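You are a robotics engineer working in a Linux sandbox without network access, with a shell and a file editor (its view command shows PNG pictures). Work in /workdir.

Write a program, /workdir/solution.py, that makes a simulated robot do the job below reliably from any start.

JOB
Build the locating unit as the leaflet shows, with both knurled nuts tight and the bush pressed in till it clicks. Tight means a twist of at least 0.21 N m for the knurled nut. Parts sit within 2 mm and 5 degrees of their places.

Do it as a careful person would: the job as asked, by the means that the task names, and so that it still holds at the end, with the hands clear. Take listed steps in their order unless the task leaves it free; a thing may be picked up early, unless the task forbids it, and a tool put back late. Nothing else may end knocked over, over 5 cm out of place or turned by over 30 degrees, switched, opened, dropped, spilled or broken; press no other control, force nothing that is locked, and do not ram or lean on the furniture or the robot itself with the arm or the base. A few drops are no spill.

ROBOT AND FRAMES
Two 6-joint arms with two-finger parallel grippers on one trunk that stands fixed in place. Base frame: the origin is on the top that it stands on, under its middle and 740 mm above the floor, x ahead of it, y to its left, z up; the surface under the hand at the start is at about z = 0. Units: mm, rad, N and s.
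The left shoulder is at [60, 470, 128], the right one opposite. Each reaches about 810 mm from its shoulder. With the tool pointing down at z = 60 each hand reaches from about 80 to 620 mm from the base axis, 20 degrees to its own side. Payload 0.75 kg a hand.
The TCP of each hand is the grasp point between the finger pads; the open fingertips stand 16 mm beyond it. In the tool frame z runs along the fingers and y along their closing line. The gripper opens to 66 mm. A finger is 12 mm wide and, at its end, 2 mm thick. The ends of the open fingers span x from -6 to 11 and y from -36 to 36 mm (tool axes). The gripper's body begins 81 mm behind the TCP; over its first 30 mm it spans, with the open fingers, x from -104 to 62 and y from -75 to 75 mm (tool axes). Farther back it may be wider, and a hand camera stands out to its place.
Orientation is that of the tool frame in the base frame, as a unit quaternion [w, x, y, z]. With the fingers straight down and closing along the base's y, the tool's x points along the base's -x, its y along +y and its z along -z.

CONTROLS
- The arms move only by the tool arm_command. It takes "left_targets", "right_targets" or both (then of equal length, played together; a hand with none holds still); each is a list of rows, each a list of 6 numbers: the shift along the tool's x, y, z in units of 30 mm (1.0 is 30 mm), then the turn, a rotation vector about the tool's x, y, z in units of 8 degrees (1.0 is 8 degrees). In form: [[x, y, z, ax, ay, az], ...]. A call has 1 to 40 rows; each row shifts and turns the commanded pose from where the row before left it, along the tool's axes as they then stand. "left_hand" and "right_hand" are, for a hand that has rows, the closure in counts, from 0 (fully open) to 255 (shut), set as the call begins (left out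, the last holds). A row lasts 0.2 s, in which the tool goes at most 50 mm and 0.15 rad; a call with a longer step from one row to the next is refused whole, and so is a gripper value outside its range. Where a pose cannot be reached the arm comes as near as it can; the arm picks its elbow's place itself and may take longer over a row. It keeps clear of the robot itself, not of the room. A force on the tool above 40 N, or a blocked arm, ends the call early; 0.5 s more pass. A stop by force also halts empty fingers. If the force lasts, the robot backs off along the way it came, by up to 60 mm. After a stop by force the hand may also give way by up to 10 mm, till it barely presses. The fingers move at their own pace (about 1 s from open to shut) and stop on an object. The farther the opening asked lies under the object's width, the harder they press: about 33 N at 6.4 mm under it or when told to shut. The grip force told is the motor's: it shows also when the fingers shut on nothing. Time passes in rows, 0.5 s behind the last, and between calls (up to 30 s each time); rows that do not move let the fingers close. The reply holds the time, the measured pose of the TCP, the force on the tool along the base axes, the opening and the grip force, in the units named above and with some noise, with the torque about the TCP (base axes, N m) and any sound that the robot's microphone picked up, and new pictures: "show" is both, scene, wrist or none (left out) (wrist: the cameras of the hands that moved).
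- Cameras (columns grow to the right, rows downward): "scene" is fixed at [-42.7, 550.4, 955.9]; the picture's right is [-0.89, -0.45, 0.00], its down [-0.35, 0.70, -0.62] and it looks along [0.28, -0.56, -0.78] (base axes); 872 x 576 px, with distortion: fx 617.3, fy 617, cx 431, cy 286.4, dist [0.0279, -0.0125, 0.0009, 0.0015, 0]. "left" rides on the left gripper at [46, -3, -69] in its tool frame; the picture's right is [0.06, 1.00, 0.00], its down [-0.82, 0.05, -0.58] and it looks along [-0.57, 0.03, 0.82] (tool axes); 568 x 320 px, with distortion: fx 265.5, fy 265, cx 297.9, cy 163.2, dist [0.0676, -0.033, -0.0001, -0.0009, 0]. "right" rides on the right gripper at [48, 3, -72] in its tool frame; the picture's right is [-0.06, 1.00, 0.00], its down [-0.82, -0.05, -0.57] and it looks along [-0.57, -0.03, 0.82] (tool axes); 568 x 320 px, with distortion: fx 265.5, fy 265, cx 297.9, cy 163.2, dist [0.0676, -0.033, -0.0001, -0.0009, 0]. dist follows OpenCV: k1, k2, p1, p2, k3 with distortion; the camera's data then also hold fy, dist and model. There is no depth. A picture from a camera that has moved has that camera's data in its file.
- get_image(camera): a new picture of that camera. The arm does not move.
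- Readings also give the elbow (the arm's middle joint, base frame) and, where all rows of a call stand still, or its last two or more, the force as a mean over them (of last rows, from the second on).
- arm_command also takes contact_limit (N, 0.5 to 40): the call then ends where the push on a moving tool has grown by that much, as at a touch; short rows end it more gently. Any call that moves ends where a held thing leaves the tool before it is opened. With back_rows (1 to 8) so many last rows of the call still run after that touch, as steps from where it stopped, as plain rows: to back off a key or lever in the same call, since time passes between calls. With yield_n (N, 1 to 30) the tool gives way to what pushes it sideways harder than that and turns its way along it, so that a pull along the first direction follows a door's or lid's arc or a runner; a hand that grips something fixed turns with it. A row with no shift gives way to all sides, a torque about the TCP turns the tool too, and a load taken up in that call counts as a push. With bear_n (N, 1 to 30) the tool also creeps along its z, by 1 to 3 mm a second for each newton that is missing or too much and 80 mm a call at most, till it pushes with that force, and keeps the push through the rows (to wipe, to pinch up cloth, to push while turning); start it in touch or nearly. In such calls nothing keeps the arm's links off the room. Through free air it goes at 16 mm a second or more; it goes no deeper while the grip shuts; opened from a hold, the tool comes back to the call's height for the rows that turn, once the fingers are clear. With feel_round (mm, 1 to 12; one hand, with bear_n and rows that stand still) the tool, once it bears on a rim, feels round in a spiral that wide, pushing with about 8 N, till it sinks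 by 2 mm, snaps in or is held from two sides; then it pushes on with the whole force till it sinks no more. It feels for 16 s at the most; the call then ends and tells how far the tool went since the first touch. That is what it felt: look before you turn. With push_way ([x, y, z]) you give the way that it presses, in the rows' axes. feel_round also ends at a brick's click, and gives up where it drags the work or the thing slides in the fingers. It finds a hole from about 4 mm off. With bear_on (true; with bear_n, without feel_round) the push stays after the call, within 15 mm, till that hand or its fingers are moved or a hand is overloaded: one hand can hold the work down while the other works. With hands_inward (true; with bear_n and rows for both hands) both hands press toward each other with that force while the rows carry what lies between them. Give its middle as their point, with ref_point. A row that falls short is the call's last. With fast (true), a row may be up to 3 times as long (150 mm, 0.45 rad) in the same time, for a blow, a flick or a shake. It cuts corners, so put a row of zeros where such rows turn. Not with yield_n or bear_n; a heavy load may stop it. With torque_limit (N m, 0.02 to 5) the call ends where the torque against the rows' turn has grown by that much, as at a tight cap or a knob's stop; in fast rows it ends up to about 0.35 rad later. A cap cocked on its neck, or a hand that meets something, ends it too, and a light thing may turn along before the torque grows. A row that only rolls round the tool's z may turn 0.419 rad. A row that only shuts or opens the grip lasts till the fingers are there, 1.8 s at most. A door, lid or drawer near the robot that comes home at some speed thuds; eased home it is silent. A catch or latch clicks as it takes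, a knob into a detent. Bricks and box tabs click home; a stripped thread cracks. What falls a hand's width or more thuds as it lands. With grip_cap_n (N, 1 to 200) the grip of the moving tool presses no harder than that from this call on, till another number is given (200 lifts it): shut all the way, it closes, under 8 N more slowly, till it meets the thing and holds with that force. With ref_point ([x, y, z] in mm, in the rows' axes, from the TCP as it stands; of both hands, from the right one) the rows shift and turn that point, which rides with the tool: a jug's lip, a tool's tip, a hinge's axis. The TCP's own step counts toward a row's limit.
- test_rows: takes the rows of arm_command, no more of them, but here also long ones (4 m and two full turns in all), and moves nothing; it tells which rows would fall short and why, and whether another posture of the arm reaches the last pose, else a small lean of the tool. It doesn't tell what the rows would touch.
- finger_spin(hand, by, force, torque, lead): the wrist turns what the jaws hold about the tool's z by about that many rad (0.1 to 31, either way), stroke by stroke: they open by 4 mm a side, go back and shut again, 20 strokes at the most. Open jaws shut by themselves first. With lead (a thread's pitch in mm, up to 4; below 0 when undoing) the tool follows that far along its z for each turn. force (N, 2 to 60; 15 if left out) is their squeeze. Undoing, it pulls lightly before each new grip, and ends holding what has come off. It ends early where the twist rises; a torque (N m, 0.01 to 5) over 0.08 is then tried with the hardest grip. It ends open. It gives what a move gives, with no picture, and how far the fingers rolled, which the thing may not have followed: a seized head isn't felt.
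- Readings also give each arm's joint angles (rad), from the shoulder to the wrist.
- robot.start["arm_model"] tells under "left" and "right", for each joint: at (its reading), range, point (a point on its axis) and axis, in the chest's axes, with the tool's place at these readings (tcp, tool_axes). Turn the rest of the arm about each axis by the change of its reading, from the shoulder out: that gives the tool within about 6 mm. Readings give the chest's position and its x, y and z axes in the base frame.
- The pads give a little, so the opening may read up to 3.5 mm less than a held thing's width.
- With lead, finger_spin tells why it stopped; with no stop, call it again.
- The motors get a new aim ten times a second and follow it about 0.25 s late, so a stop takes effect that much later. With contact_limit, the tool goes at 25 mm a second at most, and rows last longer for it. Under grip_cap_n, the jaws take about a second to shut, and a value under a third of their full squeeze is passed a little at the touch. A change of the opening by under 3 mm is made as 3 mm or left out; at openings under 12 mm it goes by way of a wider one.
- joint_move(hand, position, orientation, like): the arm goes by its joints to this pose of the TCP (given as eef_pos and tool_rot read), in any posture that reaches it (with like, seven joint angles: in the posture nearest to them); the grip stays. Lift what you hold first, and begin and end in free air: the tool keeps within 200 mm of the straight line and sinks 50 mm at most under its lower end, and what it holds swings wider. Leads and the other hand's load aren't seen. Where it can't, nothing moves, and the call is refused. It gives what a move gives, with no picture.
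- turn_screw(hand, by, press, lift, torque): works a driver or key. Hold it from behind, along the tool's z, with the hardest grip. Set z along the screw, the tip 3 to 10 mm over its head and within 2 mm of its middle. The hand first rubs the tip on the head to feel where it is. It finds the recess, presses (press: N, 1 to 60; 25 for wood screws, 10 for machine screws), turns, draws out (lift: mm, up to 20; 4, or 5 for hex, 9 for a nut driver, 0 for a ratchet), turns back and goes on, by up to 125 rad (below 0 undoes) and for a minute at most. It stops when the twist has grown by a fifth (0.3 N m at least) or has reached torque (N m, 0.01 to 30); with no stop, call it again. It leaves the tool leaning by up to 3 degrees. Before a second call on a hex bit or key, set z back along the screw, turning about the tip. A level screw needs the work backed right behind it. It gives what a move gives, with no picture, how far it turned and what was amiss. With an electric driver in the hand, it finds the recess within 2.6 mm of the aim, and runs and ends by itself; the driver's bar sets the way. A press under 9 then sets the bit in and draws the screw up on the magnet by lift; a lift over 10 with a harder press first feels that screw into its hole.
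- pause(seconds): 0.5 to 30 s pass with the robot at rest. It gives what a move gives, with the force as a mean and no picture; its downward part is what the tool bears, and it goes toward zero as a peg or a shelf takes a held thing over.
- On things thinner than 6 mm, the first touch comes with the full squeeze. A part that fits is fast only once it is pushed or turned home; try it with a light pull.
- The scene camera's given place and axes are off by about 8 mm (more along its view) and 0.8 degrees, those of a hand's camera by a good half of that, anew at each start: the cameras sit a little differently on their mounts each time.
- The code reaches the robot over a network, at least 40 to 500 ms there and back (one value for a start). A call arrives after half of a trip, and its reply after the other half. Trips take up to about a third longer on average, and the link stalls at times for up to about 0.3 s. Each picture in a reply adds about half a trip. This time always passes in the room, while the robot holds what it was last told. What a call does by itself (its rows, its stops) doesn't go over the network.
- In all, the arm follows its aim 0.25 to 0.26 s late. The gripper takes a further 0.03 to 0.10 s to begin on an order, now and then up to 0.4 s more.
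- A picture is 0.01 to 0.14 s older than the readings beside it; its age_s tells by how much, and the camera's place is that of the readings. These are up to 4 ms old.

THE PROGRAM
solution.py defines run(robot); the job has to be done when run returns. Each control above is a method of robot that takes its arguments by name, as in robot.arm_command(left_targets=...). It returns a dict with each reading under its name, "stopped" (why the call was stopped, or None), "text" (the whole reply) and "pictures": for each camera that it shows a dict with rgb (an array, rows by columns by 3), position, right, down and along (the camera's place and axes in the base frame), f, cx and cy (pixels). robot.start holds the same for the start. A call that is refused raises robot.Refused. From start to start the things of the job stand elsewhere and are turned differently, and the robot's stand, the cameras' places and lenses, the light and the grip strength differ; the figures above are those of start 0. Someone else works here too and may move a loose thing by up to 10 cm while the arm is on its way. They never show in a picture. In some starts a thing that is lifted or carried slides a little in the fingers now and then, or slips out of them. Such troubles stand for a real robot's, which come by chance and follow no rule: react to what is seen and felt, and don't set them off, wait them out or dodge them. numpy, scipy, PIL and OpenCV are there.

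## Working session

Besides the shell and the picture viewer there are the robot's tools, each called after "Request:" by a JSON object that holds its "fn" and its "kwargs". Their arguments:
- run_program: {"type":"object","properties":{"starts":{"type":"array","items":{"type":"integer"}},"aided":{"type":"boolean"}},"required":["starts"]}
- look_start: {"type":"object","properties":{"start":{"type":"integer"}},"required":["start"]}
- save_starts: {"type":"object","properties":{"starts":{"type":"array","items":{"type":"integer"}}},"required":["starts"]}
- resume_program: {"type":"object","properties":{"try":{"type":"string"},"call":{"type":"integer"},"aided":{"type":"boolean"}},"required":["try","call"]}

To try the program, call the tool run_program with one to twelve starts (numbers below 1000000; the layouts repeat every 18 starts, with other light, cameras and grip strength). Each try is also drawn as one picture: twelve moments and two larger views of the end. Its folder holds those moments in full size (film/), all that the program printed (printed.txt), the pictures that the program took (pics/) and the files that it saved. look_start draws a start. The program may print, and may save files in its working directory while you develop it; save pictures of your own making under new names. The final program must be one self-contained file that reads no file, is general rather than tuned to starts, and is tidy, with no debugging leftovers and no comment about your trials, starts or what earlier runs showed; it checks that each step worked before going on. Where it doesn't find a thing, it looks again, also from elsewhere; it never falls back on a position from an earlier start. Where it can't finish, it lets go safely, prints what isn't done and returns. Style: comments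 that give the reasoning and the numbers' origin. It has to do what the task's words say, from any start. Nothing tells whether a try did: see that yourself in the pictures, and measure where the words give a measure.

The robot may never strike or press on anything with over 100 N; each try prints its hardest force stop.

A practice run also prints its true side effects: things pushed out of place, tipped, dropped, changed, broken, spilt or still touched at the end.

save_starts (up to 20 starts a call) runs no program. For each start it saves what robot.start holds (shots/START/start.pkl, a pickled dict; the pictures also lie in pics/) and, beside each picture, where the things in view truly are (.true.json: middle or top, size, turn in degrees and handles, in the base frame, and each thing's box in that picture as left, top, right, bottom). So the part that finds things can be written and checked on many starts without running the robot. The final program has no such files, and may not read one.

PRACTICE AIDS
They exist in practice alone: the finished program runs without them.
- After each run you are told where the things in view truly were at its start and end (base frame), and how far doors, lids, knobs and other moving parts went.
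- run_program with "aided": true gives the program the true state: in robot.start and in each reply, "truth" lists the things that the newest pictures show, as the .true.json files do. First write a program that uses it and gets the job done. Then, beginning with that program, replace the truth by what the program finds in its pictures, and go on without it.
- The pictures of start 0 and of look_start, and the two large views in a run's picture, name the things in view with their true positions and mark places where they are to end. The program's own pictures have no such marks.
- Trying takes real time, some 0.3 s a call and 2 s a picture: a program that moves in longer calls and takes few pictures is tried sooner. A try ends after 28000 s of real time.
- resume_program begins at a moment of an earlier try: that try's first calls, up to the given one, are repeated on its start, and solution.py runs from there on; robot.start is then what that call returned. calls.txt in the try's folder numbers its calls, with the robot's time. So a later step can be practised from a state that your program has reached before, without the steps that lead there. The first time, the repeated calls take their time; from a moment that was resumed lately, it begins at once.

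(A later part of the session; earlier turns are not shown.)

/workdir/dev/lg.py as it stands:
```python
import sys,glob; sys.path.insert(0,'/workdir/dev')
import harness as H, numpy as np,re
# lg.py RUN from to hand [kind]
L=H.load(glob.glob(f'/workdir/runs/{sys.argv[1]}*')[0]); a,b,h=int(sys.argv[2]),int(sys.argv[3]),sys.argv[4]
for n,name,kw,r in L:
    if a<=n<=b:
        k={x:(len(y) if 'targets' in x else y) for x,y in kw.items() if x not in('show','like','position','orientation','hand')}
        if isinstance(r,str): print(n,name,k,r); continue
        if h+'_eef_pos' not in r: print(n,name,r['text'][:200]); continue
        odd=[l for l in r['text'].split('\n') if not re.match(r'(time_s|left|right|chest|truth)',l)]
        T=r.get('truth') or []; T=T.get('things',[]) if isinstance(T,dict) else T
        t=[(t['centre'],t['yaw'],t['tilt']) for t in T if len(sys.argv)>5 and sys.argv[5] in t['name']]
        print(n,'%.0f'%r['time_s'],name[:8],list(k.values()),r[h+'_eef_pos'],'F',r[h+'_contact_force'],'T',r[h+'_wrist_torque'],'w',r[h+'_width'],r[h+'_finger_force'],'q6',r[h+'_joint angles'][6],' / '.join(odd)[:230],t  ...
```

Request:
{"fn": "run_program", "kwargs": {"starts": [81,82,83,84,85,86,87,88,89,90,91,92], "aided": true}}

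```text
start 81: the program ran to its end; ended at 1688 s after 524 calls; force stops 0; side effects: none; picture: runs/025_start81/film.png
truly, at the start (base frame, mm): riser block middle [51.0, 216.0, 15.0], turned 48.0 degrees; blue shim middle [371.0, 452.0, 23.0], turned -113.0 degrees; red shim middle [234.0, 511.0, 22.0], turned -113.0 degrees; pin retainer middle [234.0, 309.0, 7.0], turned 128.0 degrees; dowel middle [263.0, -80.0, 38.0], turned 94.0 degrees; thick washer middle [275.0, -264.0, 36.0], turned 94.0 degrees; dowel middle [267.0, -140.0, 38.0], turned 94.0 degrees; thick washer middle [200.0, -269.0, 36.0], turned 94.0 degrees; rest ring middle [362.0, -294.0, 6.0], turned -65.0 degrees; bullet nose pin middle [9.0, -85.0, 37.0], turned -129.0 degrees; knurled nut middle [188.0, -75.0, 32.0], turned 94.0 degrees; knurled nut middle [192.0, -140.0, 32.0], turned 94.0 degrees; pin bush middle [196.0, -204.0, 31.0], turned 94.0 degrees; leaflet middle [485.0, 57.0, 133.0], turned -86.0 degrees; parts board middle [229.0, -167.0, 19.0], turned -86.0 degrees; green shim middle [302.0, 481.0, 22.0], turned -113.0 degrees
truly, at the end (base frame, mm): riser block middle [190.0, 100.0, 39.0], turned 90.0 degrees; blue shim middle [190.0, 100.0, 57.0], turned 90.0 degrees; red shim middle [190.0, 100.0, 60.0], turned 90.0 degrees; pin retainer middle [190.0, 100.0, 69.0], turned 90.0 degrees; thick washer middle [190.0, 52.0, 78.0], turned 24.0 degrees; dowel middle [190.0, 74.0, 37.0], turned -47.0 degrees; thick washer middle [190.0, 148.0, 78.0], turned -45.0 degrees; rest ring middle [191.0, 100.0, 86.0], turned -165.0 degrees; bullet nose pin middle [191.0, 101.0, 102.0], turned -130.0 degrees; knurled nut middle [190.0, 52.0, 90.0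], turned 82.0 degrees; knurled nut middle [190.0, 148.0, 90.0], turned -15.0 degrees; pin bush middle [190.0, 100.0, 72.0], turned -27.0 degrees; green shim middle [302.0, 481.0, 22.0], turned -113.0 degrees; shim rest middle [302.0, 481.0, 10.0], turned -113.0 degrees; dust mask middle [510.0, -770.0, 32.0], turned -75.0 degrees; calculator middle [520.0, 570.0, 10.0], turned -78.0 degrees
[55] prepared at 305 s []
[227] nut: it is not where it was
[317] FORCED DROP nut row 11 of 22 at [306.3, 4.5, 64.8] [([255.0, -13.0, 10.0], -163.0, 180, [0.0, 20.0]), ([190.0, 148.0, 90.0], -15.0, 0, [80.0, 100.0])]
[317] nut: the right arm was stopped: forced drop
[324] nut: it is upside down
[335] nut: the right arm has no free way
[356] FORCED DROP nut row 10 of 36 at [258.3, 102.0, 125.0] [([262.0, 149.0, 10.0], 56.0, 180, [0.0, 20.0]), ([190.0, 148.0, 90.0], -15.0, 0, [80.0, 100.0])]
[356] nut: the left arm was stopped: forced drop
[521] ALL DONE at 1677 s
[524] cpu 125 s

start 82: the program ran to its end; ended at 1481 s after 476 calls; force stops 0; side effects: none; picture: runs/025_start82/film.png
truly, at the start (base frame, mm): riser block middle [130.0, 194.0, 15.0], turned 124.0 degrees; blue shim middle [417.0, 475.0, 23.0], turned -64.0 degrees; red shim middle [282.0, 408.0, 22.0], turned -64.0 degrees; pin retainer middle [282.0, 242.0, 7.0], turned -34.0 degrees; dowel middle [247.0, -136.0, 38.0], turned 81.0 degrees; thick washer middle [216.0, -318.0, 36.0], turned 81.0 degrees; dowel middle [237.0, -195.0, 38.0], turned 81.0 degrees; thick washer middle [142.0, -306.0, 36.0], turned 81.0 degrees; rest ring middle [-3.0, 117.0, 6.0], turned 91.0 degrees; bullet nose pin middle [413.0, -307.0, 37.0], turned -23.0 degrees; knurled nut middle [175.0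, -114.0, 32.0], turned 81.0 degrees; knurled nut middle [164.0, -178.0, 32.0], turned 81.0 degrees; pin bush middle [153.0, -242.0, 31.0], turned 81.0 degrees; parts board middle [193.0, -213.0, 19.0], turned -99.0 degrees; leaflet middle [553.0, -46.0, 133.0], turned -93.0 degrees; folding rule middle [590.0, -400.0, 17.0], turned -84.0 degrees
truly, at the end (base frame, mm): riser block middle [240.0, 50.0, 39.0], turned -90.0 degrees; blue shim middle [240.0, 50.0, 57.0], turned -90.0 degrees; red shim middle [240.0, 50.0, 60.0], turned -90.0 degrees; pin retainer middle [241.0, 50.0, 69.0], turned -90.0 degrees; thick washer middle [240.0, 98.0, 78.0], turned -67.0 degrees; thick washer middle [239.0, 2.0, 78.0], turned 88.0 degrees; rest ring middle [240.0, 50.0, 86.0], turned 169.0 degrees; bullet nose pin middle [241.0, 50.0, 102.0], turned 177.0 degrees; knurled nut middle [240.0, 2.0, 90.0], turned -80.0 degrees; knurled nut middle [240.0, 98.0, 90.0], turned 96.0 degrees; green shim middle [350.0, 441.0, 22.0], turned -64.0 degrees; shim rest middle [350.0, 441.0, 10.0], turned -64.0 degrees
[56] prepared at 300 s []
[100] dowel: it has not gone down
[444] pin: it is not where it was
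[472] ALL DONE at 1466 s
[476] cpu 110 s

start 83: the program ran to its end; ended at 1276 s after 497 calls; force stops 0; side effects: none; picture: runs/025_start83/film.png
truly, at the start (base frame, mm): riser block middle [265.0, 217.0, 15.0], turned -26.0 degrees; blue shim middle [354.0, 455.0, 23.0], turned -76.0 degrees; red shim middle [208.0, 419.0, 22.0], turned -76.0 degrees; pin retainer middle [139.0, 59.0, 7.0], turned 136.0 degrees; dowel middle [392.0, -183.0, 38.0], turned 87.0 degrees; thick washer middle [381.0, -367.0, 36.0], turned 87.0 degrees; dowel middle [388.0, -243.0, 38.0], turned 87.0 degrees; thick washer middle [306.0, -363.0, 36.0], turned 87.0 degrees; rest ring middle [418.0, 105.0, 6.0], turned -122.0 degrees; bullet nose pin middle [162.0, -271.0, 37.0], turned -118.0 degrees; knurled nut middle [318.0, -168.0, 32.0], turned 87.0 degrees; knurled nut middle [314.0, -233.0, 32.0], turned 87.0 degrees; pin bush middle [310.0, -298.0, 31.0], turned 87.0 degrees; parts board middle [347.0, -265.0, 19.0], turned -93.0 degrees; leaflet middle [591.0, 37.0, 133.0], turned -88.0 degrees; folding rule middle [640.0, -400.0, 17.0], turned -84.0 degrees
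truly, at the end (base frame, mm): riser block middle [290.0, 50.0, 39.0], turned -90.0 degrees; blue shim middle [290.0, 49.0, 57.0], turned -90.0 degrees; red shim middle [290.0, 49.0, 60.0], turned 90.0 degrees; pin retainer middle [290.0, 49.0, 69.0], turned 90.0 degrees; dowel middle [290.0, 24.0, 37.0], turned 124.0 degrees; thick washer middle [290.0, 2.0, 78.0], turned 134.0 degrees; dowel middle [290.0, 76.0, 37.0], turned -34.0 degrees; thick washer middle [290.0, 98.0, 78.0], turned -44.0 degrees; rest ring middle [291.0, 50.0, 86.0], turned -134.0 degrees; bullet nose pin middle [291.0, 50.0, 102.0], turned 92.0 degrees; knurled nut middle [290.0, 98.0, 90.0], turned 122.0 degrees; knurled nut middle [290.0, 2.0, 90.0], turned -41.0 degrees; pin bush middle [290.0, 49.0, 72.0], turned -36.0 degrees; green shim middle [281.0, 438.0, 22.0], turned -76.0 degrees; shim rest middle [281.0, 438.0, 10.0], turned -76.0 degrees
[56] prepared at 285 s []
[102] riser: it is not where it was
[139] FORCED DROP blue shim row 6 of 19 at [398.6, 274.7, 118.1] [([399.0, 321.0, 3.0], -80.0, 0, [0.0, 5.0])]
[139] blue shim: the left arm was stopped: forced drop
[494] ALL DONE at 1263 s
[497] cpu 66 s

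start 84: the program ran to its end; ended at 1295 s after 444 calls; force stops 0; side effects: none; picture: runs/025_start84/film.png
truly, at the start (base frame, mm): riser block middle [151.0, 67.0, 15.0], turned 171.0 degrees; blue shim middle [460.0, 380.0, 23.0], turned -106.0 degrees; red shim middle [316.0, 420.0, 22.0], turned -106.0 degrees; pin retainer middle [105.0, 252.0, 7.0], turned 36.0 degrees; dowel middle [309.0, -153.0, 38.0], turned 110.0 degrees; thick washer middle [372.0, -327.0, 36.0], turned 110.0 degrees; dowel middle [329.0, -210.0, 38.0], turned 110.0 degrees; thick washer middle [301.0, -353.0, 36.0], turned 110.0 degrees; rest ring middle [431.0, -23.0, 6.0], turned -112.0 degrees; bullet nose pin middle [507.0, -243.0, 37.0], turned 125.0 degrees; knurled nut middle [235.0, -169.0, 32.0], turned 110.0 degrees; knurled nut middle [257.0, -230.0, 32.0], turned 110.0 degrees; pin bush middle [279.0, -291.0, 31.0], turned 110.0 degrees; parts board middle [300.0, -247.0, 19.0], turned -70.0 degrees; leaflet middle [602.0, 79.0, 133.0], turned -96.0 degrees
truly, at the end (base frame, mm): riser block middle [340.0, 50.0, 39.0], turned 90.0 degrees; blue shim middle [340.0, 50.0, 57.0], turned 90.0 degrees; red shim middle [340.0, 50.0, 60.0], turned 90.0 degrees; pin retainer middle [340.0, 49.0, 69.0], turned -90.0 degrees; dowel middle [340.0, 76.0, 37.0], turned 141.0 degrees; thick washer middle [340.0, 98.0, 78.0], turned -27.0 degrees; bullet nose pin middle [340.0, 49.0, 102.0], turned 156.0 degrees; knurled nut middle [340.0, 98.0, 90.0], turned -14.0 degrees; knurled nut middle [340.0, 2.0, 90.0], turned -25.0 degrees; green shim middle [388.0, 400.0, 22.0], turned -106.0 degrees; shim rest middle [388.0, 400.0, 10.0], turned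 -106.0 degrees
[55] prepared at 277 s []
[441] ALL DONE at 1282 s
[444] cpu 69 s

start 85: the program ran to its end; ended at 1216 s after 438 calls; force stops 0; side effects: none; picture: runs/025_start85/film.png
truly, at the start (base frame, mm): riser block middle [254.0, -111.0, 15.0], turned -71.0 degrees; blue shim middle [313.0, 308.0, 23.0], turned -84.0 degrees; red shim middle [164.0, 292.0, 22.0], turned -84.0 degrees; pin retainer middle [418.0, 113.0, 7.0], turned 113.0 degrees; dowel middle [425.0, -243.0, 38.0], turned 90.0 degrees; thick washer middle [426.0, -428.0, 36.0], turned 90.0 degrees; dowel middle [425.0, -303.0, 38.0], turned 90.0 degrees; thick washer middle [351.0, -428.0, 36.0], turned 90.0 degrees; rest ring middle [548.0, -342.0, 6.0], turned 135.0 degrees; bullet nose pin middle [171.0, -232.0, 37.0], turned -140.0 degrees; knurled nut middle [350.0, -233.0, 32.0], turned 90.0 degrees; knurled nut middle [350.0, -298.0, 32.0], turned 90.0 degrees; pin bush middle [351.0, -363.0, 31.0], turned 90.0 degrees; parts board middle [385.0, -328.0, 19.0], turned -90.0 degrees; green shim middle [239.0, 300.0, 22.0], turned -84.0 degrees; shim rest middle [239.0, 300.0, 10.0], turned -84.0 degrees
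truly, at the end (base frame, mm): riser block middle [340.0, -50.0, 39.0], turned 90.0 degrees; blue shim middle [340.0, -50.0, 57.0], turned 90.0 degrees; red shim middle [340.0, -50.0, 60.0], turned 90.0 degrees; pin retainer middle [340.0, -50.0, 69.0], turned 90.0 degrees; dowel middle [340.0, -24.0, 37.0], turned 124.0 degrees; thick washer middle [340.0, -97.0, 78.0], turned 125.0 degrees; dowel middle [340.0, -76.0, 37.0], turned -11.0 degrees; thick washer middle [340.0, -2.0, 78.0], turned 138.0 degrees; rest ring middle [339.0, -50.0, 86.0], turned -176.0 degrees; bullet nose pin middle [340.0, -50.0, 102.0], turned -141.0 degrees; knurled nut middle [340.0, -2.0, 90.0], turned -47.0 degrees; knurled nut middle [340.0, -98.0, 90.0], turned -35.0 degrees; parts board middle [385.0, -328.0, 19.0], turned -90.0 degrees; shim rest middle [239.0, 300.0, 10.0], turned -84.0 degrees
[65] prepared at 326 s []
[77] FORCED DROP dowel row 29 of 35 at [338.8, -19.9, 134.4] [([340.0, -24.0, 37.0], 123.0, 0, [4.0, 69.0]), ([425.0, -303.0, 38.0], 90.0, 0, [5.0, 70.0])]
[77] dowel: the right arm was stopped: forced drop
[107] riser: the right arm was stopped: stopped in row 10 (right hand): the held thing left the tool; the commanded pose is now the measured one
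[435] ALL DONE at 1205 s
[438] cpu 62 s

start 86: the program ran to its end; ended at 1268 s after 426 calls; force stops 0; side effects: none; picture: runs/025_start86/film.png
truly, at the start (base frame, mm): riser block middle [303.0, 258.0, 15.0], turned -172.0 degrees; blue shim middle [374.0, 411.0, 23.0], turned -118.0 degrees; red shim middle [241.0, 481.0, 22.0], turned -118.0 degrees; pin retainer middle [377.0, 27.0, 7.0], turned 73.0 degrees; dowel middle [378.0, -157.0, 38.0], turned 86.0 degrees; thick washer middle [364.0, -342.0, 36.0], turned 86.0 degrees; dowel middle [373.0, -217.0, 38.0], turned 86.0 degrees; thick washer middle [289.0, -336.0, 36.0], turned 86.0 degrees; rest ring middle [125.0, -186.0, 6.0], turned -59.0 degrees; bullet nose pin middle [175.0, -72.0, 37.0], turned -133.0 degrees; knurled nut middle [304.0, -142.0, 32.0], turned 86.0 degrees; knurled nut middle [299.0, -207.0, 32.0], turned 86.0 degrees; pin bush middle [294.0, -271.0, 31.0], turned 86.0 degrees; leaflet middle [533.0, 68.0, 133.0], turned -91.0 degrees; parts board middle [331.0, -239.0, 19.0], turned -94.0 degrees; green shim middle [307.0, 446.0, 22.0], turned -118.0 degrees
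truly, at the end (base frame, mm): riser block middle [240.0, 50.0, 39.0], turned 90.0 degrees; blue shim middle [240.0, 50.0, 57.0], turned 90.0 degrees; red shim middle [240.0, 50.0, 60.0], turned 90.0 degrees; pin retainer middle [241.0, 50.0, 69.0], turned 90.0 degrees; dowel middle [240.0, 24.0, 37.0], turned -34.0 degrees; thick washer middle [240.0, 98.0, 78.0], turned -36.0 degrees; thick washer middle [240.0, 2.0, 78.0], turned 125.0 degrees; rest ring middle [240.0, 49.0, 86.0], turned -129.0 degrees; bullet nose pin middle [240.0, 50.0, 102.0], turned 148.0 degrees; knurled nut middle [240.0, 98.0, 90.0], turned -54.0 degrees; knurled nut middle [240.0, 2.0, 90.0], turned -32.0 degrees; pin bush middle [241.0, 50.0, 72.0], turned -45.0 degrees; green shim middle [307.0, 446.0, 22.0], turned -118.0 degrees; shim rest middle [307.0, 446.0, 10.0], turned -118.0 degrees
[53] prepared at 275 s []
[206] nut: it is not where it was
[423] ALL DONE at 1255 s
[426] cpu 68 s

start 87: the program ran to its end; ended at 1804 s after 567 calls; force stops 0; side effects: none; picture: runs/025_start87/film.png
truly, at the start (base frame, mm): riser block middle [219.0, 96.0, 15.0], turned -165.0 degrees; blue shim middle [496.0, 458.0, 23.0], turned -82.0 degrees; red shim middle [347.0, 437.0, 22.0], turned -82.0 degrees; pin retainer middle [234.0, 250.0, 7.0], turned -77.0 degrees; dowel middle [386.0, -145.0, 38.0], turned 80.0 degrees; thick washer middle [355.0, -327.0, 36.0], turned 80.0 degrees; dowel middle [376.0, -204.0, 38.0], turned 80.0 degrees; thick washer middle [281.0, -315.0, 36.0], turned 80.0 degrees; rest ring middle [622.0, -138.0, 6.0], turned 96.0 degrees; bullet nose pin middle [166.0, -9.0, 37.0], turned -4.0 degrees; knurled nut middle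 [314.0, -123.0, 32.0], turned 80.0 degrees; knurled nut middle [303.0, -187.0, 32.0], turned 80.0 degrees; pin bush middle [292.0, -251.0, 31.0], turned 80.0 degrees; parts board middle [333.0, -222.0, 19.0], turned -100.0 degrees; leaflet middle [538.0, 154.0, 133.0], turned -88.0 degrees; green shim middle [422.0, 447.0, 22.0], turned -82.0 degrees
truly, at the end (base frame, mm): riser block middle [340.0, 50.0, 39.0], turned 90.0 degrees; blue shim middle [340.0, 50.0, 57.0], turned 90.0 degrees; red shim middle [340.0, 50.0, 60.0], turned -90.0 degrees; pin retainer middle [340.0, 50.0, 69.0], turned -90.0 degrees; dowel middle [340.0, 24.0, 37.0], turned -57.0 degrees; thick washer middle [340.0, 1.0, 78.0], turned -152.0 degrees; thick washer middle [340.0, 98.0, 78.0], turned -47.0 degrees; rest ring middle [622.0, -138.0, 6.0], turned 96.0 degrees; bullet nose pin middle [166.0, -9.0, 37.0], turned -4.0 degrees; knurled nut middle [340.0, 2.0, 90.0], turned -69.0 degrees; knurled nut middle [340.0, 98.0, 90.0], turned -23.0 degrees; pin bush middle [299.0, -256.0, 31.0], turned 3.0 degrees; green shim middle [422.0, 447.0, 22.0], turned -82.0 degrees; shim rest middle [422.0, 447.0, 10.0], turned -82.0 degrees
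[65] prepared at 332 s []
[382] bush: the right arm was stopped: stopped in row 9 (right hand): the held thing left the tool; the commanded pose is now the measured one
[394] bush: the fingers have not closed on it
[407] bush: the fingers have not closed on it
[420] bush: the fingers have not closed on it
[431] bush: the fingers have not closed on it
[443] bush: the fingers have not closed on it
[454] bush: the fingers have not closed on it
[467] bush: the fingers have not closed on it
[479] bush: the fingers have not closed on it
[490] bush: the fingers have not closed on it
[501] bush: the fingers have not closed on it
[514] bush: the fingers have not closed on it
[526] bush: the fingers have not closed on it
[539] bush: the fingers have not closed on it
[552] bush: the fingers have not closed on it
[564] bush: the fingers have not closed on it
[564] STOPPED the bush could not be fitted
[567] cpu 238 s

start 88: the program ran to its end; ended at 2089 s after 518 calls; force stops 0; side effects: none; picture: runs/025_start88/film.png
truly, at the start (base frame, mm): riser block middle [176.0, 230.0, 15.0], turned -149.0 degrees; blue shim middle [441.0, 451.0, 23.0], turned -106.0 degrees; red shim middle [297.0, 494.0, 22.0], turned -106.0 degrees; pin retainer middle [392.0, 148.0, 7.0], turned -74.0 degrees; dowel middle [312.0, -105.0, 38.0], turned 82.0 degrees; thick washer middle [287.0, -288.0, 36.0], turned 82.0 degrees; dowel middle [304.0, -164.0, 38.0], turned 82.0 degrees; thick washer middle [213.0, -278.0, 36.0], turned 82.0 degrees; rest ring middle [220.0, -408.0, 6.0], turned 168.0 degrees; bullet nose pin middle [248.0, -10.0, 37.0], turned 156.0 degrees; knurled nut middle [239.0, -84.0, 32.0], turned 82.0 degrees; knurled nut middle [230.0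, -149.0, 32.0], turned 82.0 degrees; pin bush middle [222.0, -213.0, 31.0], turned 82.0 degrees; parts board middle [261.0, -183.0, 19.0], turned -98.0 degrees; leaflet middle [571.0, 62.0, 133.0], turned -96.0 degrees; green shim middle [369.0, 472.0, 22.0], turned -106.0 degrees
truly, at the end (base frame, mm): 
[69] prepared at 384 s []
[391] FORCED DROP bush row 24 of 36 at [278.4, 54.9, 156.7] [([64.0, 13.0, 9.0], -128.0, 180, [0.0, 17.0])]
[391] bush: the right arm was stopped: forced drop
[409] bush: the fingers have not closed on it
[416] bush: the left arm was stopped: out of reach
[422] bush: the left arm was stopped: out of reach
[432] bush: the fingers have not closed on it
[439] bush: the left arm was stopped: out of reach
[445] bush: the left arm was stopped: out of reach
[455] bush: the fingers have not closed on it
[462] bush: the left arm was stopped: out of reach
[468] bush: the left arm was stopped: out of reach
[478] bush: the fingers have not closed on it
[485] bush: the left arm was stopped: out of reach
[491] bush: the left arm was stopped: out of reach
[501] bush: the fingers have not closed on it
[508] bush: the left arm was stopped: out of reach
[514] bush: the left arm was stopped: out of reach
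[514] STOPPED the bush could not be fitted
[518] cpu 603 s

start 89: the program ran to its end; ended at 1254 s after 450 calls; force stops 0; side effects: none; picture: runs/025_start89/film.png
truly, at the start (base frame, mm): riser block middle [328.0, 253.0, 15.0], turned 108.0 degrees; blue shim middle [369.0, 438.0, 23.0], turned -77.0 degrees; red shim middle [223.0, 404.0, 22.0], turned -77.0 degrees; pin retainer middle [468.0, 87.0, 7.0], turned -51.0 degrees; dowel middle [458.0, -157.0, 38.0], turned 91.0 degrees; thick washer middle [462.0, -342.0, 36.0], turned 91.0 degrees; dowel middle [459.0, -217.0, 38.0], turned 91.0 degrees; thick washer middle [387.0, -343.0, 36.0], turned 91.0 degrees; rest ring middle [197.0, -46.0, 6.0], turned 1.0 degrees; bullet nose pin middle [165.0, -96.0, 37.0], turned -43.0 degrees; knurled nut middle [383.0, -148.0, 32.0], turned 91.0 degrees; knurled nut middle [384.0, -213.0, 32.0], turned 91.0 degrees; pin bush middle [385.0, -278.0, 31.0], turned 91.0 degrees; parts board middle [420.0, -243.0, 19.0], turned -89.0 degrees; leaflet middle [646.0, 33.0, 133.0], turned -93.0 degrees; green shim middle [296.0, 421.0, 22.0], turned -77.0 degrees
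truly, at the end (base frame, mm): riser block middle [340.0, 50.0, 39.0], turned 90.0 degrees; blue shim middle [340.0, 50.0, 57.0], turned -90.0 degrees; red shim middle [340.0, 50.0, 60.0], turned -90.0 degrees; pin retainer middle [340.0, 50.0, 69.0], turned -90.0 degrees; dowel middle [340.0, 24.0, 37.0], turned -35.0 degrees; thick washer middle [340.0, 2.0, 78.0], turned -98.0 degrees; dowel middle [340.0, 76.0, 37.0], turned 143.0 degrees; thick washer middle [339.0, 98.0, 78.0], turned -69.0 degrees; rest ring middle [340.0, 49.0, 86.0], turned 31.0 degrees; bullet nose pin middle [340.0, 49.0, 102.0], turned 27.0 degrees; knurled nut middle [340.0, 98.0, 90.0], turned -21.0 degrees; knurled nut middle [340.0, 2.0, 90.0], turned -35.0 degrees; green shim middle [296.0, 421.0, 22.0], turned -77.0 degrees; shim rest middle [296.0, 421.0, 10.0], turned -77.0 degrees
[43] prepared at 203 s []
[119] FORCED DROP blue shim row 12 of 19 at [356.8, 73.5, 137.5] [([415.0, 149.0, 14.0], -91.0, 26, [0.0, 27.0])]
[119] blue shim: the left arm was stopped: forced drop
[447] ALL DONE at 1244 s
[450] cpu 63 s

start 90: the program ran to its end; ended at 2861 s after 534 calls; force stops 0; side effects: none; picture: runs/025_start90/film.png
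truly, at the start (base frame, mm): riser block middle [175.0, -102.0, 15.0], turned 165.0 degrees; blue shim middle [306.0, 351.0, 23.0], turned -60.0 degrees; red shim middle [177.0, 276.0, 22.0], turned -60.0 degrees; pin retainer middle [317.0, 150.0, 7.0], turned -163.0 degrees; dowel middle [442.0, -228.0, 38.0], turned 101.0 degrees; thick washer middle [477.0, -409.0, 36.0], turned 101.0 degrees; dowel middle [454.0, -287.0, 38.0], turned 101.0 degrees; thick washer middle [404.0, -424.0, 36.0], turned 101.0 degrees; rest ring middle [205.0, -12.0, 6.0], turned 122.0 degrees; bullet nose pin middle [317.0, -226.0, 37.0], turned 113.0 degrees; knurled nut middle [367.0, -232.0, 32.0], turned 101.0 degrees; knurled nut middle [379.0, -296.0, 32.0], turned 101.0 degrees; pin bush middle [391.0, -360.0, 31.0], turned 101.0 degrees; parts board middle [419.0, -319.0, 19.0], turned -79.0 degrees; green shim middle [242.0, 313.0, 22.0], turned -60.0 degrees; shim rest middle [242.0, 313.0, 10.0], turned -60.0 degrees
truly, at the end (base frame, mm): riser block middle [340.0, -50.0, 39.0], turned -90.0 degrees; blue shim middle [340.0, -50.0, 57.0], turned 90.0 degrees; red shim middle [340.0, -50.0, 60.0], turned 90.0 degrees; pin retainer middle [340.0, -50.0, 69.0], turned -90.0 degrees; thick washer middle [340.0, -98.0, 78.0], turned 154.0 degrees; thick washer middle [340.0, -2.0, 78.0], turned 11.0 degrees; rest ring middle [340.0, -50.0, 86.0], turned 102.0 degrees; bullet nose pin middle [130.0, -374.0, 11.0], turned -147.0 degrees; knurled nut middle [340.0, -2.0, 90.0], turned -22.0 degrees; knurled nut middle [340.0, -98.0, 90.0], turned -24.0 degrees; pin bush middle [340.0, -50.0, 72.0], turned 142.0 degrees; green shim middle [242.0, 314.0, 22.0], turned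 -60.0 degrees; shim rest middle [242.0, 314.0, 10.0], turned -60.0 degrees; parts board middle [419.0, -319.0, 19.0], turned -79.0 degrees
[47] prepared at 239 s []
[391] FORCED DROP pin row 3 of 26 at [288.2, -216.8, 160.2] [([130.0, -374.0, 11.0], -147.0, 90, [-2.0, 25.0])]
[391] pin: the right arm was stopped: forced drop
[533] STOPPED a pin was not found
[534] cpu 927 s

start 91: the program ran to its end; ended at 1382 s after 545 calls; force stops 0; side effects: none; picture: runs/025_start91/film.png
truly, at the start (base frame, mm): riser block middle [91.0, 143.0, 15.0], turned 129.0 degrees; blue shim middle [354.0, 496.0, 23.0], turned -79.0 degrees; red shim middle [207.0, 468.0, 22.0], turned -79.0 degrees; pin retainer middle [328.0, 305.0, 7.0], turned 101.0 degrees; dowel middle [406.0, -72.0, 38.0], turned 92.0 degrees; thick washer middle [412.0, -257.0, 36.0], turned 92.0 degrees; dowel middle [408.0, -132.0, 38.0], turned 92.0 degrees; thick washer middle [337.0, -260.0, 36.0], turned 92.0 degrees; rest ring middle [450.0, -369.0, 6.0], turned 89.0 degrees; bullet nose pin middle [121.0, 34.0, 37.0], turned -101.0 degrees; knurled nut middle [331.0, -65.0, 32.0], turned 92.0 degrees; knurled nut middle [333.0, -130.0, 32.0], turned 92.0 degrees; pin bush middle [335.0, -195.0, 31.0], turned 92.0 degrees; parts board middle [369.0, -158.0, 19.0], turned -88.0 degrees; green shim middle [281.0, 482.0, 22.0], turned -79.0 degrees; shim rest middle [281.0, 482.0, 10.0], turned -79.0 degrees
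truly, at the end (base frame, mm): riser block middle [340.0, 100.0, 39.0], turned -90.0 degrees; blue shim middle [340.0, 100.0, 57.0], turned -90.0 degrees; red shim middle [340.0, 100.0, 60.0], turned 90.0 degrees; pin retainer middle [340.0, 100.0, 69.0], turned 90.0 degrees; dowel middle [340.0, 126.0, 37.0], turned -122.0 degrees; thick washer middle [340.0, 52.0, 78.0], turned -25.0 degrees; dowel middle [340.0, 74.0, 37.0], turned 12.0 degrees; thick washer middle [340.0, 148.0, 78.0], turned -21.0 degrees; rest ring middle [340.0, 100.0, 86.0], turned -11.0 degrees; bullet nose pin middle [340.0, 100.0, 102.0], turned -1.0 degrees; knurled nut middle [340.0, 148.0, 90.0], turned -21.0 degrees; knurled nut middle [340.0, 52.0, 90.0], turned -22.0 degrees; green shim middle [281.0, 482.0, 22.0], turned -79.0 degrees; shim rest middle [281.0, 482.0, 10.0], turned -79.0 degrees
[64] prepared at 319 s []
[542] ALL DONE at 1372 s
[545] cpu 75 s

start 92: the program ran to its end; ended at 1575 s after 538 calls; force stops 0; side effects: none; picture: runs/025_start92/film.png
truly, at the start (base frame, mm): riser block middle [413.0, 294.0, 15.0], turned -118.0 degrees; blue shim middle [403.0, 509.0, 23.0], turned -65.0 degrees; red shim middle [267.0, 446.0, 22.0], turned -65.0 degrees; pin retainer middle [146.0, 116.0, 7.0], turned 77.0 degrees; dowel middle [204.0, -102.0, 38.0], turned 121.0 degrees; thick washer middle [299.0, -261.0, 36.0], turned 121.0 degrees; dowel middle [235.0, -154.0, 38.0], turned 121.0 degrees; thick washer middle [235.0, -299.0, 36.0], turned 121.0 degrees; rest ring middle [409.0, -359.0, 6.0], turned 103.0 degrees; bullet nose pin middle [456.0, 108.0, 37.0], turned -69.0 degrees; knurled nut middle [134.0, -133.0, 32.0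], turned 121.0 degrees; knurled nut middle [168.0, -188.0, 32.0], turned 121.0 degrees; pin bush middle [201.0, -244.0, 31.0], turned 121.0 degrees; parts board middle [213.0, -196.0, 19.0], turned -59.0 degrees; leaflet middle [599.0, 164.0, 133.0], turned -95.0 degrees; green shim middle [335.0, 477.0, 22.0], turned -65.0 degrees
truly, at the end (base frame, mm): riser block middle [290.0, 100.0, 39.0], turned -90.0 degrees; blue shim middle [290.0, 100.0, 57.0], turned -90.0 degrees; red shim middle [290.0, 100.0, 60.0], turned -90.0 degrees; pin retainer middle [290.0, 100.0, 69.0], turned -90.0 degrees; dowel middle [290.0, 126.0, 37.0], turned -36.0 degrees; thick washer middle [290.0, 148.0, 78.0], turned -17.0 degrees; dowel middle [290.0, 74.0, 37.0], turned -37.0 degrees; thick washer middle [290.0, 52.0, 78.0], turned -2.0 degrees; rest ring middle [290.0, 100.0, 86.0], turned -11.0 degrees; bullet nose pin middle [290.0, 100.0, 102.0], turned -89.0 degrees; knurled nut middle [290.0, 52.0, 90.0], turned -50.0 degrees; knurled nut middle [290.0, 148.0, 90.0], turned 154.0 degrees; green shim middle [335.0, 477.0, 22.0], turned -65.0 degrees; shim rest middle [335.0, 477.0, 10.0], turned -65.0 degrees
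[62] prepared at 321 s []
[161] FORCED DROP red shim row 10 of 22 at [335.2, 283.3, 165.3] [([324.0, 332.0, 2.0], -76.0, 0, [0.0, 3.0])]
[161] red shim: the left arm was stopped: forced drop
[216] FORCED DROP washer row 11 of 33 at [264.9, -91.4, 140.5] [([299.0, -261.0, 36.0], 121.0, 0, [34.0, 38.0]), ([257.0, -135.0, 24.0], 56.0, 0, [22.0, 26.0])]
[216] washer: the right arm was stopped: forced drop
[249] FORCED DROP washer row 20 of 34 at [290.5, 23.0, 134.5] [([290.0, 148.0, 78.0], -16.0, 0, [76.0, 80.0]), ([292.0, 19.0, 26.0], -40.0, 0, [24.0, 28.0])]
[249] washer: the right arm was stopped: forced drop
[284] FORCED DROP nut row 2 of 31 at [209.1, -144.5, 85.1] [([134.0, -132.0, 32.0], 121.0, 0, [22.0, 42.0]), ([190.0, -162.0, 32.0], 139.0, 0, [22.0, 42.0])]
[284] nut: the right arm was stopped: forced drop
[369] nut: it is not where it was
[535] ALL DONE at 1565 s
[538] cpu 162 s
```

```bash
cd /workdir; export OMP_NUM_THREADS=1 OPENBLAS_NUM_THREADS=1; export PYTHONPATH=$PYTHONPATH:/workdir/dev; (python dev/mkdata.py 025 87:425 88:440 > tmp/mk1.txt 2>&1 &) ; grep -A32 "checkpoint bush" runs/025_start87/verbose.txt | cut -c1-200;  python dev/lg.py 025_start87 382 408 right bush | cut -c1-230; grep -A24 "checkpoint bush" runs/025_start88/verbose.txt | cut -c1-330; grep -A40 "checkpoint pin" runs/025_start90/verbose.txt | cut -c1-200
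```

```text
[373 1110s] == checkpoint bush
[373 1110s]   bush: right arm, lean -15, cost 2.5, shift 0.0 
[382 1133s]    !! arm_command stopped in row 9 (right hand): the held thing left the tool; the commanded pose is now the measured one stopped in row 9 (right hand): the held thing left the tool; the c
[382 1133s] bush: the right arm was stopped: stopped in row 9 (right hand): the held thing left the tool; the commanded pose is now the measured one
[386 1140s]     found bush [ 295. -249.   22.] up -1.0 aslant False q 0.81 r 0.80 c 1.00 seen 1.00 d 194
[387 1147s]   bush: right arm, lean 60, cost 15.8, shift 0.0 by way of the top
[394 1170s] bush: the fingers have not closed on it
[397 1179s]     found bush [ 291. -253.   22.] up 1.0 aslant False q 0.73 r 0.71 c 0.87 seen 1.00 d 210
[398 1186s]     missed bush [ 291. -253.   22.] q 0.39 seen 1.00 credit 0
[399 1188s]     found bush [ 295. -250.   22.] up -1.0 aslant False q 0.79 r 0.75 c 1.00 seen 1.00 d 208
[400 1193s]   bush: right arm, lean 60, cost 14.3, shift 0.0 by way of the top
[407 1214s] bush: the fingers have not closed on it
[410 1223s]     found bush [ 292. -254.   22.] up 1.0 aslant False q 0.72 r 0.71 c 0.89 seen 1.00 d 208
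[411 1230s]     missed bush [ 292. -254.   22.] q 0.37 seen 1.00 credit 0
[412 1232s]     found bush [ 296. -252.   22.] up -1.0 aslant False q 0.72 r 0.67 c 1.00 seen 1.00 d 206
[413 1238s]   bush: right arm, lean 60, cost 15.4, shift 0.0 by way of the top
[420 1260s] bush: the fingers have not closed on it
[423 1268s]     found bush [ 296. -251.   22.] up -1.0 aslant False q 0.66 r 0.67 c 0.98 seen 1.00 d 218
[424 1275s]   bush: right arm, lean 60, cost 15.8, shift 0.0 by way of the top
[431 1296s] bush: the fingers have not closed on it
[435 1310s]     found bush [ 295. -252.   22.] up -1.0 aslant False q 0.77 r 0.79 c 0.85 seen 1.00 d 203
[436 1317s]   bush: right arm, lean 60, cost 16.8, shift 0.0 by way of the top
[443 1340s] bush: the fingers have not closed on it
[446 1348s]     found bush [ 297. -252.   22.] up -1.0 aslant False q 0.69 r 0.73 c 0.97 seen 1.00 d 220
[447 1356s]   bush: right arm, lean 60, cost 17.2, shift 0.0 by way of the top
[454 1378s] bush: the fingers have not closed on it
[459 1400s]     found bush [ 296. -253.   22.] up -1.0 aslant False q 0.86 r 0.91 c 0.87 seen 0.44 d 178
[460 1407s]   bush: right arm, lean 60, cost 18.4, shift 0.0 by way of the top
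[467 1429s] bush: the fingers have not closed on it
[471 1444s]     found bush [ 296. -253.   22.] up -1.0 aslant False q 0.77 r 0.78 c 0.75 seen 1.00 d 202
[472 1451s]   bush: right arm, lean 60, cost 18.8, shift 0.0 by way of the top
[479 1474s] bush: the fingers have not closed on it
[482 1482s]     found bush [ 297. -252.   22.] up -1.0 aslant False q 0.68 r 0.70 c 0.98 seen 0.77 d 221
382 1133 arm_comm [33] [284.0, -187.6, 146.3] F [1.7, 1.1, 0.8] T [0.07, 0.0, -0.03] w 0.0 23.0 q6 0.951 stopped in row 9 (right hand): the held thing left the tool; the commanded pose is now the measured one [([301.0, -249.0, 31.
383 1134 arm_comm [1, 217] [284.0, -187.6, 146.2] F [0.8, 2.3, 0.0] T [0.0, 0.09, 0.01] w 9.9 0.0 q6 0.951  [([301.0, -249.0, 31.0], 1.0, 180)]
384 1137 arm_comm [9] [283.9, -187.8, 177.6] F [0.5, 0.2, -8.0] T [0.31, -0.2, 0.03] w 9.9 0.1 q6 0.955  [([301.0, -249.0, 31.0], 1.0, 180)]
385 1138 joint_mo [] [283.7, -188.1, 177.3] F [-1.6, -1.4, 4.2] T [0.02, 0.04, 0.01] w 9.9 0.1 q6 0.955  [([301.0, -249.0, 31.0], 1.0, 180)]
386 1140 arm_comm [10, 2] [277.0, -221.6, 157.9] F [7.2, 10.3, 2.9] T [-0.29, 0.25, 0.0] w 65.4 0.2 q6 0.037  [([301.0, -249.0, 31.0], 1.0, 180)]
387 1147 arm_comm [15, 2] [322.4, -286.9, 146.1] F [9.3, 5.7, 0.1] T [-0.17, 0.18, 0.05] w 65.4 0.1 q6 -1.494  [([301.0, -249.0, 31.0], 1.0, 180)]
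388 1159 arm_comm [34, 107] [288.9, -243.2, 124.3] F [-2.4, -10.8, -0.5] T [0.38, 0.18, 0.19] w 38.4 0.0 q6 2.416  [([301.0, -249.0, 31.0], 1.0, 180)]
389 1162 arm_comm [14] [275.0, -229.6, 63.6] F [0.3, -0.5, 4.8] T [-0.35, -0.09, -0.16] w 38.4 0.1 q6 2.55  [([301.0, -249.0, 31.0], 1.0, 180)]
390 1166 arm_comm [15] [288.8, -246.1, 41.9] F [0.1, 2.8, 5.3] T [-0.28, 0.02, -0.25] w 38.4 0.1 q6 2.599  [([301.0, -249.0, 31.0], 1.0, 180)]
391 1167 arm_comm [4] [287.5, -246.6, 34.2] F [-1.0, -5.0, 4.2] T [-0.25, -0.15, -0.08] w 38.4 0.0 q6 2.611  [([301.0, -249.0, 31.0], 1.0, 180)]
392 1169 arm_comm [1, 255] [287.5, -246.2, 34.0] F [0.5, -0.5, 4.6] T [-0.04, 0.06, -0.12] w 26.0 29.1 q6 2.611  [([301.0, -250.0, 31.0], -4.0, 180)]
393 1169 arm_comm [1] [287.5, -246.2, 34.0] F [-1.4, -0.7, 5.2] T [-0.02, 0.04, -0.08] w 26.0 29.2 q6 2.611  [([301.0, -250.0, 31.0], -4.0, 180)]
394 1170 arm_comm [1, 107] [287.4, -246.4, 33.7] F [-0.3, -5.9, 3.8] T [-0.12, -0.06, 0.04] w 38.1 0.0 q6 2.611  [([301.0, -250.0, 31.0], -4.0, 180)]
395 1171 arm_comm [1, 70] [287.4, -246.4, 33.3] F [-1.8, -5.3, 3.9] T [-0.03, -0.02, 0.07] w 48.0 0.1 q6 2.613  [([301.0, -250.0, 31.0], -4.0, 180)]
396 1174 arm_comm [9] [287.3, -245.4, 67.0] F [0.0, 0.5, -8.8] T [0.35, 0.0, 0.31] w 48.0 0.1 q6 2.543  [([301.0, -250.0, 31.0], -4.0, 180)]
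397 1179 arm_comm [23, 2] [275.4, -260.1, 158.3] F [7.8, 7.7, 2.2] T [-0.29, 0.24, 0.02] w 65.1 0.2 q6 0.037  [([301.0, -250.0, 31.0], -4.0, 180)]
398 1186 arm_comm [15, 2] [318.8, -290.6, 153.4] F [-6.6, -1.7, -0.4] T [-0.21, 0.29, 0.05] w 65.1 0.0 q6 -1.496  [([301.0, -250.0, 31.0], -4.0, 180)]
399 1188 arm_comm [6, 2] [314.1, -258.6, 158.6] F [-6.8, -5.4, -2.7] T [0.18, -0.08, -0.02] w 65.1 0.1 q6 -1.457  [([301.0, -250.0, 31.0], -4.0, 180)]
400 1193 arm_comm [6, 2] [323.2, -289.2, 146.2] F [11.8, 5.4, 1.6] T [-0.26, 0.3, 0.12] w 65.1 0.1 q6 -1.508  [([301.0, -250.0, 31.0], -4.0, 180)]
401 1203 arm_comm [32, 107] [286.1, -257.0, 123.7] F [3.2, 9.5, -2.9] T [-0.05, -0.08, -0.23] w 38.1 0.0 q6 2.173  [([301.0, -250.0, 31.0], -4.0, 180)]
402 1207 arm_comm [13] [286.0, -257.6, 74.0] F [0.5, 0.0, 6.4] T [0.04, 0.25, 0.05] w 38.1 0.0 q6 2.508  [([301.0, -250.0, 31.0], -4.0, 180)]
403 1210 arm_comm [14] [291.0, -259.8, 42.9] F [0.8, 0.9, 6.3] T [0.01, 0.43, 0.08] w 38.1 0.0 q6 2.704  [([301.0, -250.0, 31.0], -4.0, 180)]
404 1212 arm_comm [4] [293.0, -260.8, 35.3] F [0.7, 0.0, 6.7] T [0.04, 0.42, 0.06] w 38.1 0.0 q6 2.768  [([301.0, -250.0, 31.0], -4.0, 180)]
405 1213 arm_comm [1, 255] [293.4, -261.3, 35.2] F [-1.9, -1.5, 3.7] T [0.0, -0.11, -0.08] w 26.0 28.4 q6 2.763  [([301.0, -251.0, 31.0], -5.0, 180)]
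406 1214 arm_comm [1] [293.4, -261.3, 35.2] F [-1.1, -1.1, 4.1] T [0.0, -0.11, -0.07] w 26.0 28.7 q6 2.763  [([301.0, -251.0, 31.0], -5.0, 180)]
407 1214 arm_comm [1, 107] [293.5, -260.9, 35.2] F [-0.6, -0.6, 5.5] T [0.0, 0.24, -0.03] w 38.1 0.2 q6 2.77  [([301.0, -251.0, 31.0], -5.0, 180)]
408 1216 arm_comm [1, 70] [293.5, -261.7, 34.6] F [1.3, -2.9, 5.8] T [0.03, 0.3, 0.09] w 48.0 0.1 q6 2.765  [([301.0, -251.0, 31.0], -5.0, 180)]
[379 1273s] == checkpoint bush
[379 1273s]   bush: right arm, lean -20, cost 3.4, shift 0.0 
[391 1312s] FORCED DROP bush row 24 of 36 at [278.4, 54.9, 156.7] [([64.0, 13.0, 9.0], -128.0, 180, [0.0, 17.0])]
[391 1312s] bush: the right arm was stopped: forced drop
[400 1362s]     found bush [66. 12. -0.] up -1.0 aslant False q 0.81 r 0.84 c 0.94 seen 1.00 d 246
[401 1371s]   bush: left arm, lean 60, cost 19.1, shift 0.0 by way of the top
[409 1429s] bush: the fingers have not closed on it
[412 1436s]     found bush [65. 10. -0.] up -1.0 aslant False q 0.83 r 0.84 c 0.98 seen 1.00 d 252
[413 1442s]   bush: left arm, lean 60, cost 19.3, shift 0.0 by way of the top
[416 1481s] bush: the left arm was stopped: out of reach
[419 1486s]   bush: left arm, lean 60, cost 20.6, shift 0.0 by way of the top
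[422 1516s] bush: the left arm was stopped: out of reach
[425 1522s]   bush: left arm, lean 60, cost 20.3, shift 0.0 by way of the top
[432 1559s] bush: the fingers have not closed on it
[435 1566s]     found bush [65. 11. -0.] up -1.0 aslant False q 0.77 r 0.76 c 0.97 seen 1.00 d 249
[436 1572s]   bush: left arm, lean 60, cost 19.3, shift 0.0 by way of the top
[439 1613s] bush: the left arm was stopped: out of reach
[442 1618s]   bush: left arm, lean 60, cost 20.7, shift 0.0 by way of the top
[445 1656s] bush: the left arm was stopped: out of reach
[448 1662s]   bush: left arm, lean 60, cost 21.9, shift 0.0 by way of the top
[455 1710s] bush: the fingers have not closed on it
[458 1717s]     found bush [64. 12. -0.] up -1.0 aslant False q 0.83 r 0.81 c 0.96 seen 1.00 d 249
[459 1723s]   bush: left arm, lean 60, cost 22.3, shift 0.0 by way of the top
[462 1762s] bush: the left arm was stopped: out of reach
[465 1767s]   bush: left arm, lean 60, cost 23.6, shift 0.0 by way of the top
[380 1144s] == checkpoint pin
[380 1144s]   pin: right arm, lean 0, cost 0.1, shift 0.0 
[391 1170s] FORCED DROP pin row 3 of 26 at [288.2, -216.8, 160.2] [([130.0, -374.0, 11.0], -147.0, 90, [-2.0, 25.0])]
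[391 1170s] pin: the right arm was stopped: forced drop
[533 2846s] STOPPED a pin was not found
[534 2861s] cpu 927 s
```

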